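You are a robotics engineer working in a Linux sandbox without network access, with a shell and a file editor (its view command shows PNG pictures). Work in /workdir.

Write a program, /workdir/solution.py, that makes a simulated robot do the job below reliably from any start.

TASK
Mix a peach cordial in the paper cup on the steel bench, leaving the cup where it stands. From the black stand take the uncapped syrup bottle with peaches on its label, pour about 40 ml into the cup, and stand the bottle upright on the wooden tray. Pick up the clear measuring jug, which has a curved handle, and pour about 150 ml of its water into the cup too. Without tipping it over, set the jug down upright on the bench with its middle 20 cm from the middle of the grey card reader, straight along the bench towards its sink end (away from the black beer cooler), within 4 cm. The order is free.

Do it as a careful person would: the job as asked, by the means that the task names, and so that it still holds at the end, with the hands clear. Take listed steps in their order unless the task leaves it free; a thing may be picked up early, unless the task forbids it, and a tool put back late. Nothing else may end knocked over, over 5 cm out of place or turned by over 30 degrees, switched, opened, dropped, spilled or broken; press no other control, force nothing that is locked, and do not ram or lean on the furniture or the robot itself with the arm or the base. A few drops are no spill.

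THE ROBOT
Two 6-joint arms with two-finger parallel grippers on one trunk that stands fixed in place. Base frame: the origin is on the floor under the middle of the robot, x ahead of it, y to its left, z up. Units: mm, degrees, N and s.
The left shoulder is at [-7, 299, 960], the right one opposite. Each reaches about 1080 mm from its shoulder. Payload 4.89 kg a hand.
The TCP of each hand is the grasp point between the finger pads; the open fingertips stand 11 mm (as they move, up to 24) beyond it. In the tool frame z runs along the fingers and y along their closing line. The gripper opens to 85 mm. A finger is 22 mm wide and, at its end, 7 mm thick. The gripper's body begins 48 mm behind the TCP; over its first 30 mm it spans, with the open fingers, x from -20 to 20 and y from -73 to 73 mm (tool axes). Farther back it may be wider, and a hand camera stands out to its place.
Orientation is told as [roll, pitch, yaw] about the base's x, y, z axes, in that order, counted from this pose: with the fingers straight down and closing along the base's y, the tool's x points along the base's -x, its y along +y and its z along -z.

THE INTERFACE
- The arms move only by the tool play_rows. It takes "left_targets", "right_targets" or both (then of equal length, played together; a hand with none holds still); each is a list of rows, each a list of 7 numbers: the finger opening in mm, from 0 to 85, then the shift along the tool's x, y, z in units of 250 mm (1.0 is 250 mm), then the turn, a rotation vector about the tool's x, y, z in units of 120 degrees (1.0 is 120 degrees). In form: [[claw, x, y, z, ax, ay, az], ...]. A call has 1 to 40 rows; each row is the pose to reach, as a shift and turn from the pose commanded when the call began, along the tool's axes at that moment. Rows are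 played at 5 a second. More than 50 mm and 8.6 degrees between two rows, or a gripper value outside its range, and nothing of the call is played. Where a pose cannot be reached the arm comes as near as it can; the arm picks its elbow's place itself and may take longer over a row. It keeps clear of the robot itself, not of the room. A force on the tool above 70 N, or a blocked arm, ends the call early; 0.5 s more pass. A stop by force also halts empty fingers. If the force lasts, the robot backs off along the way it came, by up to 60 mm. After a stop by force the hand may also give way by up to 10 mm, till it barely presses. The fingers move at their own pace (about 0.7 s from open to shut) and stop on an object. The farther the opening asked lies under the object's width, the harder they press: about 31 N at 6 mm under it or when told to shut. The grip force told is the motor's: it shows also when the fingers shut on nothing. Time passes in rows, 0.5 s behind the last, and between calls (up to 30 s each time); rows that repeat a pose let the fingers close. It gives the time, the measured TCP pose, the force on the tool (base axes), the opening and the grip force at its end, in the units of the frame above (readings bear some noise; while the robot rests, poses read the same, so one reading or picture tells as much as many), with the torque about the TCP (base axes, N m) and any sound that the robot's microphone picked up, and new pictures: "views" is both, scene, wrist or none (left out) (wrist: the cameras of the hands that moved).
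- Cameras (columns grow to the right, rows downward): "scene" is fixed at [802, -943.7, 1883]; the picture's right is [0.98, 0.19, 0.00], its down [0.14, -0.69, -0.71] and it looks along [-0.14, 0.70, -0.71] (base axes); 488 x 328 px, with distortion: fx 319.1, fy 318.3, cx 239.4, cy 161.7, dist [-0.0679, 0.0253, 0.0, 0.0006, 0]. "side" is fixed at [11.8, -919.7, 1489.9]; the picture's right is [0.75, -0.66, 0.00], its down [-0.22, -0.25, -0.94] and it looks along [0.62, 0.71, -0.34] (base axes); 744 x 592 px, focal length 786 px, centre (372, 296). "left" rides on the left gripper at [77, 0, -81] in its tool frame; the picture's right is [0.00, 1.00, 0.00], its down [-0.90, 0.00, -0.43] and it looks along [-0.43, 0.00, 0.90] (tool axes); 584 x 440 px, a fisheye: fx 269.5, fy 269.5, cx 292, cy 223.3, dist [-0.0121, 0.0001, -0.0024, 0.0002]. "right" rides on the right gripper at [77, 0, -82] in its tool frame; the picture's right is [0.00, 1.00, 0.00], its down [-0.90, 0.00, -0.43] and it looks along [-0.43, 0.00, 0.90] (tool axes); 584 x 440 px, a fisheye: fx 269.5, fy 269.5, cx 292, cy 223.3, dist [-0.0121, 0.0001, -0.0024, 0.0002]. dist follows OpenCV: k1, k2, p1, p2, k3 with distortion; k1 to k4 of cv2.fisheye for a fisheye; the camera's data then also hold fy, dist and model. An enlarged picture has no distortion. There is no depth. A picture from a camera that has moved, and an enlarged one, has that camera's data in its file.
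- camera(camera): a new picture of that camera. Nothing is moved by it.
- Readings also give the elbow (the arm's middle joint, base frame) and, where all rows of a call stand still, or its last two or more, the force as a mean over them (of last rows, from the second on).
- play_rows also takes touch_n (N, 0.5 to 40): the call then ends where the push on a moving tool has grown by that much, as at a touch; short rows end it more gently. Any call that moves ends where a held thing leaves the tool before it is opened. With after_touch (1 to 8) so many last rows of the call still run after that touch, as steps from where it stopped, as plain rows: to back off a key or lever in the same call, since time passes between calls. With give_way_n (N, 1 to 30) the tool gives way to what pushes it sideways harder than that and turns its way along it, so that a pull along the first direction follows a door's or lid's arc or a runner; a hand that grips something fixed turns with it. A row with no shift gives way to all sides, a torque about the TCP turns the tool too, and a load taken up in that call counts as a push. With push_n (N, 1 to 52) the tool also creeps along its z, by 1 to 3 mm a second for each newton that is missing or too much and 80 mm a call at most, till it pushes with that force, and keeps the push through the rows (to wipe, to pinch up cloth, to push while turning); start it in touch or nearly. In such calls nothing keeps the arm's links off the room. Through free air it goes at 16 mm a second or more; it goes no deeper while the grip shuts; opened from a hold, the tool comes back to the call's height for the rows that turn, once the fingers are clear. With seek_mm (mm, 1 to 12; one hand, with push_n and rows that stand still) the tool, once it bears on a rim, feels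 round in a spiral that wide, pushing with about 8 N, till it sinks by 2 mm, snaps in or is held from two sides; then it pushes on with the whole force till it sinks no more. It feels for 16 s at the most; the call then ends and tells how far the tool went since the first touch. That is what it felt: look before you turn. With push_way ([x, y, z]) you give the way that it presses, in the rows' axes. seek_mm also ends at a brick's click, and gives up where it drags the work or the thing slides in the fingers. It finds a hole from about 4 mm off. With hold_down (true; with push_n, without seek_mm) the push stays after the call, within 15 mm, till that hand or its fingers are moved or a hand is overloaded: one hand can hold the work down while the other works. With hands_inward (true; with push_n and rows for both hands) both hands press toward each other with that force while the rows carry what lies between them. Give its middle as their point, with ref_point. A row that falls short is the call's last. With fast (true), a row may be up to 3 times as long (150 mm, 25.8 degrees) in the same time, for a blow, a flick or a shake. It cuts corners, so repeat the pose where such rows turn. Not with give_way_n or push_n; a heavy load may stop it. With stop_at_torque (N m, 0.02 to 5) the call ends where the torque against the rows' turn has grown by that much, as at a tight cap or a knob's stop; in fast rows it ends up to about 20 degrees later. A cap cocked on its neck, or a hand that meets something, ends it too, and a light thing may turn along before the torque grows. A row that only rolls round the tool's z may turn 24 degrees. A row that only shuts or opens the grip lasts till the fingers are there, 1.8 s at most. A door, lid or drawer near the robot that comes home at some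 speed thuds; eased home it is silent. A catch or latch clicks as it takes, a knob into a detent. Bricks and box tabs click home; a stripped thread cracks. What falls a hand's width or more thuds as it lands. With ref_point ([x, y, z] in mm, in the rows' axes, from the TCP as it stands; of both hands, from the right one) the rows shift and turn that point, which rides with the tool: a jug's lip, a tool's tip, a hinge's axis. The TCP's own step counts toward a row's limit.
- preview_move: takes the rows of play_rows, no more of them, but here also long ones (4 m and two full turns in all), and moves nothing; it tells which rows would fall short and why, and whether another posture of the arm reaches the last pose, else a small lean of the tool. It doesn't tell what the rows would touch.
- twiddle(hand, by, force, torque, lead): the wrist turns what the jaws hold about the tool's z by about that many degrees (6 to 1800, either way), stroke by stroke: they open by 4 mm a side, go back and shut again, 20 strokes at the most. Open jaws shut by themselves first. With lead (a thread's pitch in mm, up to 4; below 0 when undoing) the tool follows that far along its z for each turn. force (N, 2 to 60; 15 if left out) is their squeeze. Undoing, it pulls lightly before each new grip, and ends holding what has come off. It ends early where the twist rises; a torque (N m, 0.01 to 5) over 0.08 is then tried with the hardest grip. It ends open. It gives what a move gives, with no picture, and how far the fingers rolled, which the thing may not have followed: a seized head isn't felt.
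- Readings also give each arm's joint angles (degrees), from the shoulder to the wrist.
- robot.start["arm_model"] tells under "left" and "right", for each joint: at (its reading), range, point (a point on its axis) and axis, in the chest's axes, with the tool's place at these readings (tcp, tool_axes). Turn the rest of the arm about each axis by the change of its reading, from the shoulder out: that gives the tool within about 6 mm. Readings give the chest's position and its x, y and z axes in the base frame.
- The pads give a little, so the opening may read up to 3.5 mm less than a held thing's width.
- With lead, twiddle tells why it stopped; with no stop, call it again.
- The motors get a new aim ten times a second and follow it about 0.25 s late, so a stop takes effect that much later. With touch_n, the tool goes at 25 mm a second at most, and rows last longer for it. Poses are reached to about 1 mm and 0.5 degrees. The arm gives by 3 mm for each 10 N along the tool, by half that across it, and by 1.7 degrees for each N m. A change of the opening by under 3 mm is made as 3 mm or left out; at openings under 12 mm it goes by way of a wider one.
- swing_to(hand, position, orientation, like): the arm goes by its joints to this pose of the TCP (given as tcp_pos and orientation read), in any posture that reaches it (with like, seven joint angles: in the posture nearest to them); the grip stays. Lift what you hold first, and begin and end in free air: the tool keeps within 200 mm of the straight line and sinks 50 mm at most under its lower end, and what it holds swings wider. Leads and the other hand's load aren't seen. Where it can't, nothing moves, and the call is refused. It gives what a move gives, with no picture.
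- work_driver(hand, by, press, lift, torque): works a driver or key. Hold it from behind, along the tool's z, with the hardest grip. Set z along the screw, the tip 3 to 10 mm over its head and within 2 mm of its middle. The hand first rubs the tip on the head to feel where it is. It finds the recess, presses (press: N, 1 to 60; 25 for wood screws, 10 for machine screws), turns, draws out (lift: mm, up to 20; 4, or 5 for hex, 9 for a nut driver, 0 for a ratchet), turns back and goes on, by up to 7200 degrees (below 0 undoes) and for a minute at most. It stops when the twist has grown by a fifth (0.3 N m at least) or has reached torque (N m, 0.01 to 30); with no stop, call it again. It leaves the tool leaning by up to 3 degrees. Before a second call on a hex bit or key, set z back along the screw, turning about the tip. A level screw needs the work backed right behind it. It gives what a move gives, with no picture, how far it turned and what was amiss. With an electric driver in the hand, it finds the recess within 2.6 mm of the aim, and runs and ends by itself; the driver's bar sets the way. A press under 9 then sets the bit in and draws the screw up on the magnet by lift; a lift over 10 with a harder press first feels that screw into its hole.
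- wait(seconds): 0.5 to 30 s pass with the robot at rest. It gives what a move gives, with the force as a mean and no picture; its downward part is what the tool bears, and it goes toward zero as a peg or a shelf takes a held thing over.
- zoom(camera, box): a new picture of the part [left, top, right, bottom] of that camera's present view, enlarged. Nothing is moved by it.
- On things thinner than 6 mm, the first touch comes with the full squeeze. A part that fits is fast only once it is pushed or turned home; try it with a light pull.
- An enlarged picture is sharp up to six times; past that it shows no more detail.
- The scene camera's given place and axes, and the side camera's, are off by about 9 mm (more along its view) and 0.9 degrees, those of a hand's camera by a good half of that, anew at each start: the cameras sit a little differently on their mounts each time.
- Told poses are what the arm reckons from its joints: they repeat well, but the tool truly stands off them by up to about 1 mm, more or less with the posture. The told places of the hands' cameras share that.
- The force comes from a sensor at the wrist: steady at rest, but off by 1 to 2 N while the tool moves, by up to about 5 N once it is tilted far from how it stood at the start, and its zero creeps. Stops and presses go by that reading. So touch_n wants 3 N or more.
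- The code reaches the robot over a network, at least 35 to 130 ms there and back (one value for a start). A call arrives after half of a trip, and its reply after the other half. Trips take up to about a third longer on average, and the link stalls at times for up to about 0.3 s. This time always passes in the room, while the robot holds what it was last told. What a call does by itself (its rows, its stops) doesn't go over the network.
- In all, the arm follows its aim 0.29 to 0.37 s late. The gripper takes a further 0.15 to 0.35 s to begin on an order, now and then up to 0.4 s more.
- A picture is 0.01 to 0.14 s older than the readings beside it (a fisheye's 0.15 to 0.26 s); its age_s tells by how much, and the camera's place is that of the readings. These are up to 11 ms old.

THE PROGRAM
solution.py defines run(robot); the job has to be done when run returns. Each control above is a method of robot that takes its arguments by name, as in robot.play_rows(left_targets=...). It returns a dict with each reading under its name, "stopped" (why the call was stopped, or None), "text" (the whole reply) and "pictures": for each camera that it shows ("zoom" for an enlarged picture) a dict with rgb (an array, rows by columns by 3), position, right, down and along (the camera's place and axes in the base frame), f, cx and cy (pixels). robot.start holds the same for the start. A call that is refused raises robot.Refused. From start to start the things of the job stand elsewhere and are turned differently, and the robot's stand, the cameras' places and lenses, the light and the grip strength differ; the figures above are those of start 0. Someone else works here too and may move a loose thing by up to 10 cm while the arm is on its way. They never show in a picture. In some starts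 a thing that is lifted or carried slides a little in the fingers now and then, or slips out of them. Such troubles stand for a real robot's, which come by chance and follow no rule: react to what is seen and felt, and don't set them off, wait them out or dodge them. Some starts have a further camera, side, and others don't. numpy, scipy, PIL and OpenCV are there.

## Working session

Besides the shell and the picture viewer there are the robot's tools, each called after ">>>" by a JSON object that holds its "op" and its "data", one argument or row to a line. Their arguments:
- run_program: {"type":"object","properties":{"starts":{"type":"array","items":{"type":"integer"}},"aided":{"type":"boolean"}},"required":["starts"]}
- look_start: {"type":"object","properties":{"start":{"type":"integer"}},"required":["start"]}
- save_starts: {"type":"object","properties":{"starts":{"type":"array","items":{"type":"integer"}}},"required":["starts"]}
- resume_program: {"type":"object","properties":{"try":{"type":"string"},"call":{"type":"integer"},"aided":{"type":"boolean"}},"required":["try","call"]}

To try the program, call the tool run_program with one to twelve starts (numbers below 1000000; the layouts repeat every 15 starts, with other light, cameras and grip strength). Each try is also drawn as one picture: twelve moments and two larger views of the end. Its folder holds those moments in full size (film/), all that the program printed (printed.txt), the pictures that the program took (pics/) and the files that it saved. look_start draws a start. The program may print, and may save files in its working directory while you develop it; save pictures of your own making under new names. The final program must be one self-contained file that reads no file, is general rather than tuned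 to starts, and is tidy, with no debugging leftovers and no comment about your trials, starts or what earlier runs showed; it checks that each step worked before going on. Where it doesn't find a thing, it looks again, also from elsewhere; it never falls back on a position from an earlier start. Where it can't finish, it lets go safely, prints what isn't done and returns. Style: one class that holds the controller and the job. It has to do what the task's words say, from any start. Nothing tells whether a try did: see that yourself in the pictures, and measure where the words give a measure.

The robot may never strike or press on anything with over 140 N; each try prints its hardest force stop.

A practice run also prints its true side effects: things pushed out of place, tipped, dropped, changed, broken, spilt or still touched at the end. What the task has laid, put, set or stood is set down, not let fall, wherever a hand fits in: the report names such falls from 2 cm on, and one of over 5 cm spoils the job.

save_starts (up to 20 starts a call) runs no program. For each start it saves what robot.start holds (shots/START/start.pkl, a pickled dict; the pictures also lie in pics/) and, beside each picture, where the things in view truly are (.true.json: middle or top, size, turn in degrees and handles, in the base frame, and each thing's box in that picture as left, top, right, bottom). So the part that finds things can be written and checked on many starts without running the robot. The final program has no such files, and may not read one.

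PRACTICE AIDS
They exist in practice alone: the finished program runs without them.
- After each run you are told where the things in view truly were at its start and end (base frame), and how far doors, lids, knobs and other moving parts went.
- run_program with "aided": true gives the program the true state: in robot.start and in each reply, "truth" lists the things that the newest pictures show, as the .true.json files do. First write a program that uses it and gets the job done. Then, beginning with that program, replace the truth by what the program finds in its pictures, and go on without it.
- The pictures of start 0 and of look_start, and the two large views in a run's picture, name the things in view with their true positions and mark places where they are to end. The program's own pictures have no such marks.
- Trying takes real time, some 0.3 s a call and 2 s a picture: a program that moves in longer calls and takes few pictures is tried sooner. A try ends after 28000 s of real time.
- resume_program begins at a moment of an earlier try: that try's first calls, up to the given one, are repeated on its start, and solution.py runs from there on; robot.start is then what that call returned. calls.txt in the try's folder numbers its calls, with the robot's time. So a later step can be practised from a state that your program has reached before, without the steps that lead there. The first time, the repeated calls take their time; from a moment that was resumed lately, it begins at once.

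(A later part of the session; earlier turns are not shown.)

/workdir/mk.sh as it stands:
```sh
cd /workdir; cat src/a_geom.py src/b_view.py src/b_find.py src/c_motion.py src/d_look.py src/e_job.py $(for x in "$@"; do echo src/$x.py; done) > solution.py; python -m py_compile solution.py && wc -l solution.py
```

```bash
cd /workdir && ls && sh mk.sh z_debug && wc -l solution.py src/* && cat t21.py && cat t4.py
```

```text
__pycache__
_dev.py
dev.py
ed.py
fake.py
geo.py
kin.py
lib0.py
mk.sh
mont.py
pics
pics.py
runs
shots
solution.py
src
start0
t1.py
t10.py
t11.py
t12.py
t13.py
t14.py
t15.py
t16.py
t17.py
t18.py
t18b.py
t19.py
t2.py
t20.py
t21.py
t22.py
t23.py
t24.py
t25.py
t26.py
t27.py
t28.py
t29.py
t3.py
t30.py
t30b.py
t31.py
t32.py
t33.py
t34.py
t35.py
t4.py
t5.py
t6.py
t7.py
t8.py
t9.py
truth.py
v
1909 solution.py
  1909 solution.py
   480 src/a_geom.py
   340 src/b_find.py
   167 src/b_view.py
   248 src/c_motion.py
   146 src/d_look.py
    76 src/d_plan.py
   462 src/e_job.py
    35 src/x_dump.py
    50 src/x_exp.py
    79 src/x_exp2.py
    41 src/x_grip.py
    29 src/x_prev.py
    19 src/x_prof.py
    20 src/x_survey.py
    66 src/z_debug.py
  4167 total
from t4 import *
n=8; f=Fake(n,M); c=Dry(f); c.n=n; c.log=[]; c.jit=0; c.get_ready(); c.survey()
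c.things['bottle']=M.standing((928,-470),0,9)
for p in [(462.5,-260.6,112),(459,-262,112),(465,-259,114)]:
  c.things['jug']=M.standing(p[:2],p[2])
  for g in M.HANDLE_GRIPS:
    pose=c.things['jug']; r=c.room_for(g,pose); print(p,g.wrist,np.round(g.kind[2:],1),r)
    if r>-1e9:
        stops=M.way_in(g,M.tool_for(g,pose)); q=M.inverse_path('right',[stops[0],*M.lines(stops,45)],g.wrist); print(q[[0,-1]]); why(c,M,'right',q,None,24,('jug',))
        print(c.clearances('right',q,opening=24,touching=('jug',)))
print(c.things)
from dev import *
import time,sys
from fake import *
PARTS=('a_geom.py','b_view.py','b_find.py','c_motion.py','d_look.py','e_job.py')
M=build(*PARTS)
class Dry(M.Cordial):
    def survey(s):
        T=truth(s.n); b=T['steel work bench']['top']; s.room=(np.array([b[0]-360,b[1]+750,0.]),np.eye(3))
        j=T['measuring jug']
        s.things=dict(cup=M.standing(T['paper cup']['centre']),bottle=M.standing(T['peach syrup bottle']['centre']),jug=M.standing(np.array(j['centre'])-14.7*M.heading(j['yaw']),j['yaw']),tray=M.standing(T['serving tray']['top'],T['serving tray']['yaw']),reader=M.standing(READER[s.n],45))
        first,last,*rest=s.furniture.pop('bottles'); s.furniture['farther bottles']=(403,680,102,185,900,1145); s.furniture['farther necks']=(422,660,121,166,900,1230)
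        if s.jit:
            rng=np.random.default_rng(s.jit)
            for name in ('cup','jug'):
                for _ in range(200):
                    p=s.things[name][0]+M.heading(rng.uniform(0,360))*rng.uniform(40,100); P=(p,M.turn(M.UP,rng.uniform(0,360)))
                    r=s.in_room(p); sp=M.LOAD_SPHERES['jug'] if name=='jug' else np.array([[0,0,40,45.]])
                    if 70<r[0]<620 and r[1]<-60 and s.room_gaps(P[0]+sp[:,:3]@P[1].T,sp[:,3],touching=(name,)).min()>25 and np.linalg.norm(p-s.jug_goal())>(130 if name=='cup' else 0): s.things[name]=P; break
    def look(s,*a): return None
    def find(s,*a): return True
    def confirm(s,*a): pass
    def check_load(s,h,l=0): return 5.0
    def track(s,h): return 0
    def slip_scores(s,h,c): return np.zeros(len(c))
    def set_fingers(s,h,o):
        if o==0: s.robot.grasp=np.mean(s.reaching[h].widths)
        super().set_fingers(h,o)
    def bearing_force(s,h): s.f=getattr(s,'f',0)+1; return [0,6,6,0][(s.f-1)%4]
    def read_cup(s):
        s.level+=3
        if s.held['right'].thing=='bottle': s.syrup=M.cup_volume(s.level)
        return M.cup_volume(s.level)
    def set_down(s,h):
        pose=s.load_pose(h); pose=(np.array([*pose[0][:2],s.floor(pose[0])]),pose[1])
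        s.log.append(f"put {s.held[h].thing} {pose[0][:2].round()} {M.bearing(pose[1][:,0]):.0f} room {s.room_for(s.held[h],pose):.0f}")
        s.f+=2; s.follow(h,M.line(s.pose(h),M.tool_for(s.held[h],pose))); s.release(h)
    def carry(s,h,poses,*a,**k):
        if h in s.held and len(poses)>8 and not s.pouring:
            z=max(p[0][2] for p in poses)-900; s.log.append(f"carry{len(poses)}z{z:.0f}")
        super().carry(h,poses,*a,**k)
    def stop_pouring(s):
        s.log.append(f"way {s.pouring.way},{s.pouring.spin}"); super().stop_pouring()
    def recover(s,afresh):
        s.f=2*(len(s.held)>0); super().recover(afresh)
if __name__=='__main__':
  jit=int(sys.argv[1])
  for n in map(int,sys.argv[2:]):
    f=Fake(n,M); c=Dry(f); c.n=n; c.log=[]; c.jit=jit and jit*100+n; t=time.time(); print('==',n); c.run(); print('   ',f.rows,'rows',round(time.time()-t),'s',' | '.join(c.log),flush=True)
```

```bash
cd /workdir && cat src/e_job.py
```

```text
    # ---- Picking up and setting down

    def room_for(self, grip, pose):
        """The least gap of the open hand on its way to or from a thing at pose; less near the joints' limits."""
        stops = way_in(grip, tool_for(grip, pose))
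        joints = inverse_path(grip.hand, [stops[0], *lines(stops, 45), shifted(stops[-1], LIFT * UP)], grip.wrist)
        if np.isnan(joints).any():
            return -math.inf
        leeway = min(np.abs(joints[:, :, None] - JOINT_RANGE).min(), np.abs(joints[:, 4]).min() - 5)
        gaps = self.clearances(grip.hand, joints, opening=grip.opening, touching=(grip.thing,),
                               other=parked_body(OTHER[grip.hand]))
        return min(gaps.min(), 2.5 * leeway)

    def grasps(self, grips, pose):
        """The grips that have room at a thing, the best first: a merit, the grip and the thing's pose for it."""
        poses = [pose] if grips[0].thing == "jug" else [(pose[0], turn(UP, yaw)) for yaw in range(-120, 121, 10)]
        found = []
        for rank, grip in enumerate(grips):
            for turned, joints in zip(poses, joints_for(grip, poses)):
                way = abs(bearing(turned[1][:, 0])) / 2 if grip.aims is None else joint_way(joints, grip.aims)
                room = self.room_for(grip, turned) if way < math.inf else 0
                if room > 9:
                    found.append((min(room, 45) - 0.12 * way - 2 * rank + self.whim(), grip, turned))
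        return sorted(found, key=lambda grasp: -grasp[0])

    def pick(self, grips):
        """Takes a thing with the best of the grips and lifts it a little."""
        name, hand = grips[0].thing, grips[0].hand

        def choose():
            for _, grip, pose in self.grasps(grips, self.things[name]):
                return grip, pose, way_in(grip, tool_for(grip, pose))[0]
            raise RuntimeError(f"there is no room to take the {name}")

        self.park(OTHER[hand])
        grip, pose, ready = choose()
        self.inspect(hand, name, grip.wrist, inverse(hand, [ready], grip.wrist)[0])
        grip, pose, ready = choose()
        self.travel(hand, ready, grip.wrist, grip.opening)
        for station in range(len(grip.stations)):
            if name == "bottle" or station == 0:
                self.confirm(hand, name)
            pose = self.things[name] if name == "jug" else (self.things[name][0], pose[1])
            if station == len(grip.stations) - 1:
                self.reaching[hand] = grip
            self.follow(hand, line(self.pose(hand), way_in(grip, tool_for(grip, pose))[station + 1], 15), touch_n=6)
        tare = self.bearing_force(hand)
        self.set_fingers(hand, 0)
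        del self.reaching[hand], self.things[name]
        load = self.held[hand] = SimpleNamespace(**vars(grip), grip=grip, slip=np.zeros(6), weight=0.0)
        first = SLIPS[name].first
        load.seen_off = first[self.slip_scores(hand, first).argmax()] * [1, 1, 1, 0, 0, 0]
        if not self.has_hold(hand):
            raise RuntimeError(f"the {hand} hand has missed the {name}")
        self.follow(hand, line(self.pose(hand), shifted(self.pose(hand), LIFT * UP), 8))
        load.weight = self.check_load(hand, tare + 1.5) - tare

    def slip_scores(self, hand, changes):
        """How well the hand's own camera bears out each of the slips of its load."""
        load = self.held[hand]
        scores = {"bottle": outline_scores, "jug": rim_scores}[load.thing]
        return scores(self.look(hand), *slipped(compose(self.pose(hand), load.grip.in_tool), load.hinge, changes))

    def track(self, hand):
        """Tells whether the load has slipped in the fingers since the last look, and allows for that."""
        load, rule = self.held[hand], SLIPS[self.held[hand].thing]
        guesses = np.vstack([load.slip + rule.mends, rule.later])
        scores = self.slip_scores(hand, load.seen_off + guesses)
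        best = np.argmax(scores - np.sqrt(np.abs(guesses - load.slip)) @ rule.doubts)
        if scores[best] < rule.least:
            return False
        changed = np.abs(guesses[best] - load.slip) > rule.changes
        if self.pouring and changed[3:].any():
            raise RuntimeError(f"the {load.thing} has turned in the fingers")
        load.seen_off[:2] += guesses[best, :2]
        load.slip = np.where(changed, guesses[best], load.slip)
        places, axes = slipped(load.grip.in_tool, load.hinge, load.slip[None])
        load.in_tool = places[0], axes[0]
        return changed.any()

    def can_stand(self, hand):
        """Whether the load hangs just above a free spot to stand on; the jug with room to be taken again."""
        load, (place, axes) = self.held[hand], self.load_pose(hand)
        foot = standing(place, lift=self.floor(place) - BENCH_TOP)[0]
        under = box_distance(self.in_room(foot - 99 * UP), [FURNITURE["bench"], FURNITURE["stand"]])
        spheres = LOAD_SPHERES[load.thing]
        free = self.room_gaps(foot + spheres[:, :3] @ axes.T, spheres[:, 3]).min() > -8
        room = load.thing != "jug" or self.room_for(load.grip, standing(foot, bearing(axes[:, 0]))) > 14
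        return free and room and under < -45 and place[2] - foot[2] < LIFT + 15

    def check_load(self, hand, least_force=-math.inf):
        """Returns the downward force of the upright load. A small slip is made up for, a big one ends in a set-down."""
        load, force, (place, axes) = self.held[hand], self.bearing_force(hand), self.load_pose(hand)
        if not self.has_hold(hand):
            raise RuntimeError(f"the {hand} hand has lost the {load.thing}")
        changed = self.track(hand)
        give_up = (load.slip[2] < -18 or force < least_force) and self.can_stand(hand)
        if changed:
            upright = self.load_pose(hand)[0] if give_up else place, axes
            self.play(hand, line(self.pose(hand), tool_for(load, upright), 8), touch_n=10)
        if give_up:
            self.set_down(hand)
            raise RuntimeError(f"the {load.thing} has slipped in the {hand} hand")
        return force

    def carry(self, hand, path):
        """Takes the load gently through the poses, and checks on it time and again."""
        load, force, alarms = self.held[hand], self.bearing_force(hand), 0
        planned = load.slip
        while path:
            piece = [tool_for(load, pose) for pose in path[:8]]
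            if np.abs(load.slip - planned).max() > 6 and self.path_clearance(hand, piece, load.wrist, grip=load) < 0:
                raise RuntimeError(f"the {load.thing} has slipped too far for this way")
            stopped = self.play(hand, lines([self.pose(hand)] + piece, 25), touch_n=4)
            force = self.check_load(hand, force - 0.55 * load.weight)
            alarms += bool(stopped)
            if alarms > 3:
                raise RuntimeError(f"the {hand} arm {stopped}")
            here = self.load_pose(hand)
            done = np.argmin([np.linalg.norm(p - here[0]) + 4 * angle_between(r, here[1]) for p, r in path[:8]])
            path = path[done:] if stopped else path[8:]

    def spots(self, grip, choices):
        """Those of the choices (cost, pose) at which a grip has room to set its thing down, the room counted in."""
        found = []
        for (cost, pose), joints in zip(choices, joints_for(grip, [pose for _, pose in choices])):
            room = self.clearances(grip.hand, joints, grip, other=None, touching=(grip.thing,))[0]
            room = min(room, self.room_for(grip, pose)) if room > 10 else 0
            if room > 10:
                found.append((cost - min(room, 45) + self.whim(), pose))
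        return found

    def put(self, hand, choices):
        """Carries the load to the best of the choices (cost, pose) and stands it there."""
        grip, start = self.held[hand], self.load_pose(hand)
        self.park(OTHER[hand])
        ways = [joint_way(self.joints(hand), [joints]) for joints in joints_for(grip, [pose for _, pose in choices])]
        choices = [(cost + 0.1 * way, pose) for (cost, pose), way in zip(choices, ways) if way < math.inf]
        spots = sorted(self.spots(grip, choices), key=lambda spot: spot[0]) if choices else []
        for margin, (_, pose) in itertools.product(CARRY_MARGINS, spots[:12:3]):
            path = self.carry_path(grip, start, shifted(pose, LIFT * UP), margin)
            if path:
                self.carry(hand, path)
                return self.set_down(hand)
        self.unfit.add(grip.kind)
        raise RuntimeError(f"there is no way to set the {grip.thing} down")

    def set_down(self, hand):
        """Lowers the load till its weight is taken off the hand, and lets go."""
        place, hanging = self.load_pose(hand)[0], self.bearing_force(hand)
        lowest = shifted(self.pose(hand), (self.floor(place) - place[2] + self.held[hand].slip[2] - 12) * UP)
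        for _ in range(8):
            height = self.pose(hand)[0][2]
            touched = self.play(hand, line(self.pose(hand), lowest, 3), touch_n=4)
            if not touched or hanging - self.bearing_force(hand) > 2 or height - self.pose(hand)[0][2] < 1.5:
                break
        self.release(hand)

    def release(self, hand):
        """Opens the hand and draws it back from what it holds, has lost or was reaching for."""
        if hand in self.held:
            place, axes = self.load_pose(hand)
            grip = self.reaching[hand] = self.held.pop(hand)
            self.things[grip.thing] = standing(place, bearing(axes[:, 0]), self.floor(place) - BENCH_TOP)
        grip = self.reaching[hand]
        self.set_fingers(hand, grip.opening)
        if self.width(hand) < grip.opening - 4:
            raise RuntimeError(f"the {hand} hand doesn't open")
        stops = way_in(grip, self.pose(hand))[::-1]
        del self.reaching[hand]
        if self.path_clearance(hand, lines(stops), grip.wrist, touching=(grip.thing,)) < 5:
            stops = stops[:2]
        self.follow(hand, lines(stops, 12))

    def spare_places(self, name, grips=()):
        """Choices (cost, pose) to stand a thing on a free spot of the bench; with grips, where one has room for it."""
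        here = self.things[name] if name in self.things else self.load_pose(*self.held)
        places = level_grid((90, 620, -800, -70), BENCH_TOP, 45).reshape(-1, 3) @ self.room[1].T + self.room[0]
        gaps = self.room_gaps(places + 20 * UP, JUG_RADIUS, touching=(name,))
        costs = 0.06 * np.linalg.norm(places - here[0], axis=1) - 0.4 * np.minimum(gaps, 70)
        choices = []
        for i in [i for i in np.argsort(costs) if gaps[i] > 15][:50]:
            for yaw in range(0, 360, 20):
                pose = standing(places[i], yaw)
                if yaw == 0 or name == "jug":
                    merits = [merit for merit, _, _ in self.grasps(grips, pose)] if grips else [0]
                choices += [(costs[i] - merit, pose) for merit in merits[:1]]
        return choices

    def put_aside(self, hand, grips=()):
        """Stands the load on the bench, if it can be where one of the grips has room for it."""
        name = self.held[hand].thing
        anywhere = [(cost + 100, pose) for cost, pose in self.spare_places(name)]
        self.put(hand, anywhere + (self.spare_places(name, grips) if grips else []))

    def fetch(self, grips, helpers, aims, moves=2):
        """Gets a thing into one of the grips, to be taken to one of the poses that aims(grip) gives.

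        Where none of these grips has room at the thing, the helpers move it first, so many times at the most.
        """
        name = grips[0].thing
        grips = [grip for grip in grips if grip.kind not in self.unfit] or grips
        grips = [aimed(grip, poses) for grip, poses in zip(grips, map(aims, grips)) if poses]
        if not grips:
            raise RuntimeError(f"there is no room for the {name} where it should go")
        for hand, load in list(self.held.items()):
            self.check_load(hand)
            if any(load.kind == grip.kind and joint_way(self.joints(hand), grip.aims) < math.inf for grip in grips):
                return
            self.put_aside(hand, grips)
        if moves and not self.grasps(grips, self.things[name]):
            choices = self.spare_places(name, grips)
            self.fetch(helpers, helpers, lambda helper: [pose for _, pose in self.spots(helper, choices)], moves - 1)
            self.put(helpers[0].hand, choices)
        self.pick(grips)

    # ---- Pouring

    def plan_pours(self, grip):
        """Ways to pour, the best first: the heading, the vessel's turn about its axis, the pose to watch from."""
        name, cup = grip.thing, self.things["cup"]
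        tilts = np.linspace(0, POURING[name].most, 22)
        pours = []
        for way, spin in itertools.product(range(0, 360, 10), (90, -90) if name == "bottle" else (180,)):
            poses = [tool_for(grip, pour_pose(name, cup, way, spin, tilt)) for tilt in tilts]
            q = inverse_path("right", poses, grip.wrist)
            if not np.isnan(q).any():
                gap = min(self.clearances("right", q, grip, other=None, touching=("cup", name)).min(),
                          self.clearances("right", q, grip, other=None, touching=(name,)).min() + 15)
                if gap > 20:
                    pours.append((min(gap, 35) + 0.1 * min(q[:, 2].min(), 40), way, spin, q))
        slant, target = (25, cup[0] + 30 * UP) if name == "bottle" else (34, cup[0] + 55 * UP)
        eyes = [target + far * (turn(heading(side + 90), slant) @ UP)
                for side in range(0, 360, 15) for far in (340, 420, 500) for _ in range(8)]
        watches = [camera_pose(eye, target, 45 * i) for i, eye in enumerate(eyes)]
        joints = inverse("left", watches, 1)
        gaps = self.clearances("left", joints, opening=85, other=None, touching=(name,))
        free = np.flatnonzero(gaps > 20)
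        if not len(free):
            return []
        eyes = np.array(eyes)[free]
        watching = arm_spheres("left", joints[free], finger_spheres(85))
        wall = target - 28 * unit((eyes - target) * [1, 1, 0])
        sights = wall[:, None] + (eyes - wall)[:, None] * np.linspace(0.1, 1, 20)[:, None]
        plans = []
        for merit, way, spin, q in pours:
            centres, radii = arm_spheres("right", q, np.vstack([finger_spheres(grip.widths[1]), load_spheres(grip)]))
            apart = np.min([gaps_between(*watching, part[None], radii) for part in centres[::2]], axis=0) - 10
            seen = np.min([gaps_between(sights, np.zeros(20), part[None], radii) for part in centres[-7:]], axis=0)
            totals = merit + np.minimum(np.minimum(gaps[free], apart), 45) + 0.7 * np.minimum(seen, 25)
            totals = np.where((apart > 12) & (seen > 6), totals - 0.05 * np.linalg.norm(eyes - target, axis=1), -99)
            if totals.max() > -99:
                plans.append(SimpleNamespace(merit=totals.max(), way=way, spin=spin, dry_light=None,
                                             start=pour_pose(name, cup, way, spin, 0),
                                             watch=watches[free[totals.argmax()]]))
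        return sorted(plans, key=lambda plan: -plan.merit)

    def bring_to_cup(self):
        """Carries the vessel up to the cup and sets the left hand to watch."""
        grip = self.held["right"]
        self.inspect("left", "cup")
        self.park("left")
        here = self.load_pose("right")
        plans = [plan for plan in self.plan_pours(grip)
                 if joint_way(self.joints("right"), joints_for(grip, [plan.start])) < math.inf]
        plans.sort(key=lambda plan: 0.1 * np.linalg.norm(plan.start[0] - here[0]) - plan.merit + self.whim())
        for margin, plan in itertools.product(CARRY_MARGINS, plans[:4]):
            path = self.carry_path(grip, here, plan.start, margin)
            if path:
                break
        else:
            self.unfit.add(grip.kind)
            raise RuntimeError(f"there is no way to pour from the {grip.thing}")
        self.carry("right", path)
        self.travel("left", plan.watch)
        self.confirm("left", "cup")
        self.pouring = plan

    def tilt_to(self, tilt):
        """Tilts the vessel along the planned pour, its lip staying over the cup."""
        grip, pouring = self.held["right"], self.pouring
        now = math.degrees(math.acos(min(compose(self.aim["right"], grip.in_tool)[1][2, 2], 1.0)))
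        tilts = np.linspace(now, tilt, int(abs(tilt - now) / 4) + 2)[1:]
        poses = [tool_for(grip, pour_pose(grip.thing, self.things["cup"], pouring.way, pouring.spin, t)) for t in tilts]
        self.follow("right", lines([self.aim["right"]] + poses, 30), fine=True)

    def read_cup(self):
        """The ml in the cup, or None if there is something in it whose level can't be made out."""
        name, view = self.held["right"].thing, self.look("left", self.things["cup"][0] + 80 * UP, 85)
        cup, score = fit_cup(view, self.things["cup"], (4, 2))
        if score < SIGHTS["cup"].again:
            raise RuntimeError("the cup isn't where it was")
        wall = far_wall(view, cup)
        level, clear = cup_level(wall, self.level, POURING[name].edge)
        if self.level == CUP_FLOOR and clear < 0.7:
            if self.pouring.dry_light is None:
                self.pouring.dry_light = floor_light(wall)
            if floor_light(wall) > self.pouring.dry_light - 0.14:
                return 0.0
        if clear < 0.5:
            return None
        self.level = max(level, CUP_FLOOR + 1)
        if name == "bottle":
            self.syrup = cup_volume(self.level)
        return cup_volume(self.level)

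    def sip(self, rule, tilt, goal):
        """Pours for a while from the tilt on, ever slower towards the goal, and returns the tilt to go on from."""
        readings = []
        for _ in range(40):
            self.tilt_to(tilt)
            if not readings:
                self.track("right")
            volume = self.read_cup()
            if volume is None:
                return tilt
            readings.append((self.state["clock"], volume))
            (then, earlier), now = readings[-3:][0], readings[-1][0]
            rate = max(volume - earlier, 0) / max(now - then, 1)
            if volume + 2 * rate > goal or (tilt == rule.most and rate < 0.3):
                break
            step = (goal - volume - 3 * rate) / rule.ml_per_degree
            tilt = min(tilt + np.clip(step, 0.3 if rate < rule.trickle else -0.2, rule.step), rule.most)
        return tilt - 1.2

    def pour(self, goal):
        """Pours from the vessel in the right hand till the cup holds the goal; unread, only a few short sips."""
        self.bring_to_cup()
        load, rule = self.held["right"], POURING[self.held["right"].thing]
        tilt, unread_sips = rule.dry[0] - rule.dry[1] * load.weight, 0
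        for _ in range(10):
            self.tilt_to(max(tilt - 8, 1))
            self.rest(2.0)
            volume = self.read_cup()
            unread_sips = unread_sips - 1 if volume is None else 3
            if unread_sips < 0:
                raise RuntimeError("the level in the cup can't be read")
            if volume is not None and volume > goal - rule.slack:
                return self.stop_pouring()
            tilt = self.sip(rule, tilt, goal)
        raise RuntimeError(f"the {load.thing} gives no more")

    def stop_pouring(self):
        try:
            self.tilt_to(0.0)
        finally:
            self.pouring = None

    # ---- The job

    def get_ready(self):
        for hand in OTHER:
            place, axes = start = self.pose(hand)
            back = (np.array([min(place[0], 300), place[1], max(place[2], 1300)]), axes)
            self.follow(hand, lines([start, back, PARKING[hand]], 35), 85)

    def pour_starts(self, grip):
        plans = self.plan_pours(grip)
        return [plan.start for plan in plans if plan.merit > plans[0].merit - 12]

    def add_syrup(self):
        self.fetch([BODY_GRIP], NECK_GRIPS, self.pour_starts)
        self.pour(SYRUP_ML)

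    def add_water(self):
        self.fetch(HANDLE_GRIPS, HANDLE_GRIPS, self.pour_starts)
        self.pour(self.syrup + WATER_ML)

    def stand(self, grips, helpers, choices, is_there):
        """Stands a thing at one of the choices (cost, pose) unless it is there, and checks that it then is."""
        if self.held or not is_there():
            self.fetch(grips, helpers, lambda grip: [pose for _, pose in self.spots(grip, choices())])
            self.put("right", choices())
            if not is_there():
                raise RuntimeError(f"the {grips[0].thing} stands off its place")

    def stand_bottle_on_tray(self):
        def choices():
            middle, axes = self.things["tray"]
            offsets = [np.array([x, y, 0]) for x in (0, -45, 45) for y in (0, -25, 25)]
            return [(0.25 * np.linalg.norm(offset), standing(middle + axes @ offset, yaw, TRAY_FLOOR))
                    for offset in offsets for yaw in range(-100, 101, 10)]

        def is_there():
            self.inspect("right", "tray")
            self.inspect("right", "bottle")
            offset = compose(invert(self.things["tray"]), self.things["bottle"])[0]
            return (np.abs(offset[:2]) + BOTTLE_RADIUS + 12 < TRAY_HALF).all()

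        self.stand([BODY_GRIP], NECK_GRIPS, choices, is_there)

    def jug_goal(self):
        return self.things["reader"][0] - JUG_FROM_READER * self.room[1][:, 1]

    def stand_jug_by_reader(self):
        def choices():
            offsets = [np.zeros(3)] + [15 * heading(way) for way in range(0, 360, 60)]
            return [(np.linalg.norm(offset), standing(self.jug_goal() + offset - JUG_MIDDLE * heading(yaw), yaw))
                    for offset in offsets for yaw in range(0, 360, 10)]

        def is_there():
            self.inspect("right", "reader")
            self.inspect("right", "jug")
            place, axes = self.things["jug"]
            return np.linalg.norm((place + JUG_MIDDLE * axes[:, 0] - self.jug_goal())[:2]) < 26

        self.stand(HANDLE_GRIPS, HANDLE_GRIPS, choices, is_there)

    def clear_hands(self):
        for hand in OTHER:
            self.park(hand)

    def recover(self, afresh):
        """Gets the hands clear of what they have missed or lost; afresh, also of what they still hold."""
        for hand in OTHER:
            if hand in self.reaching or (hand in self.held and not self.has_hold(hand)):
                self.release(hand)
        if self.pouring and "right" in self.held:
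            self.stop_pouring()
        self.pouring = None
        for hand in list(self.held) * afresh:
            self.put_aside(hand)

    def let_go(self):
        """After a step that failed for good: stands what is held on a free spot, or else where it hangs."""
        for hand in list(self.held):
            if self.setbacks and not self.pouring and self.can_stand(hand):
                self.set_down(hand)
        self.recover(afresh=True)
        self.clear_hands()

    def attempt(self, step):
        """Tries a step several times and tells whether it worked."""
        self.unfit = set()
        for self.setbacks in range(9):
            try:
                if self.setbacks:
                    self.recover(afresh=self.setbacks % 4 == 0)
                step()
                return True
            except (RuntimeError, ValueError, LookupError, self.robot.Refused) as trouble:
                print(f"{step.__name__.replace('_', ' ')}: {trouble}")
        return False

    def run(self):
        steps = [self.add_syrup, self.stand_bottle_on_tray, self.add_water, self.stand_jug_by_reader, self.clear_hands]
        undone = list(steps)
        if self.attempt(self.get_ready) and self.attempt(self.survey):
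            for step in steps:
                if self.attempt(step):
                    undone.remove(step)
                elif not self.attempt(self.let_go):
                    break
        if undone:
            print("Not done: " + ", ".join(step.__name__.replace("_", " ") for step in undone))
        else:
            print(f"Done: {self.syrup:.0f} ml of syrup and {cup_volume(self.level) - self.syrup:.0f} ml of water.")


def run(robot):
    Cordial(robot).run()
```

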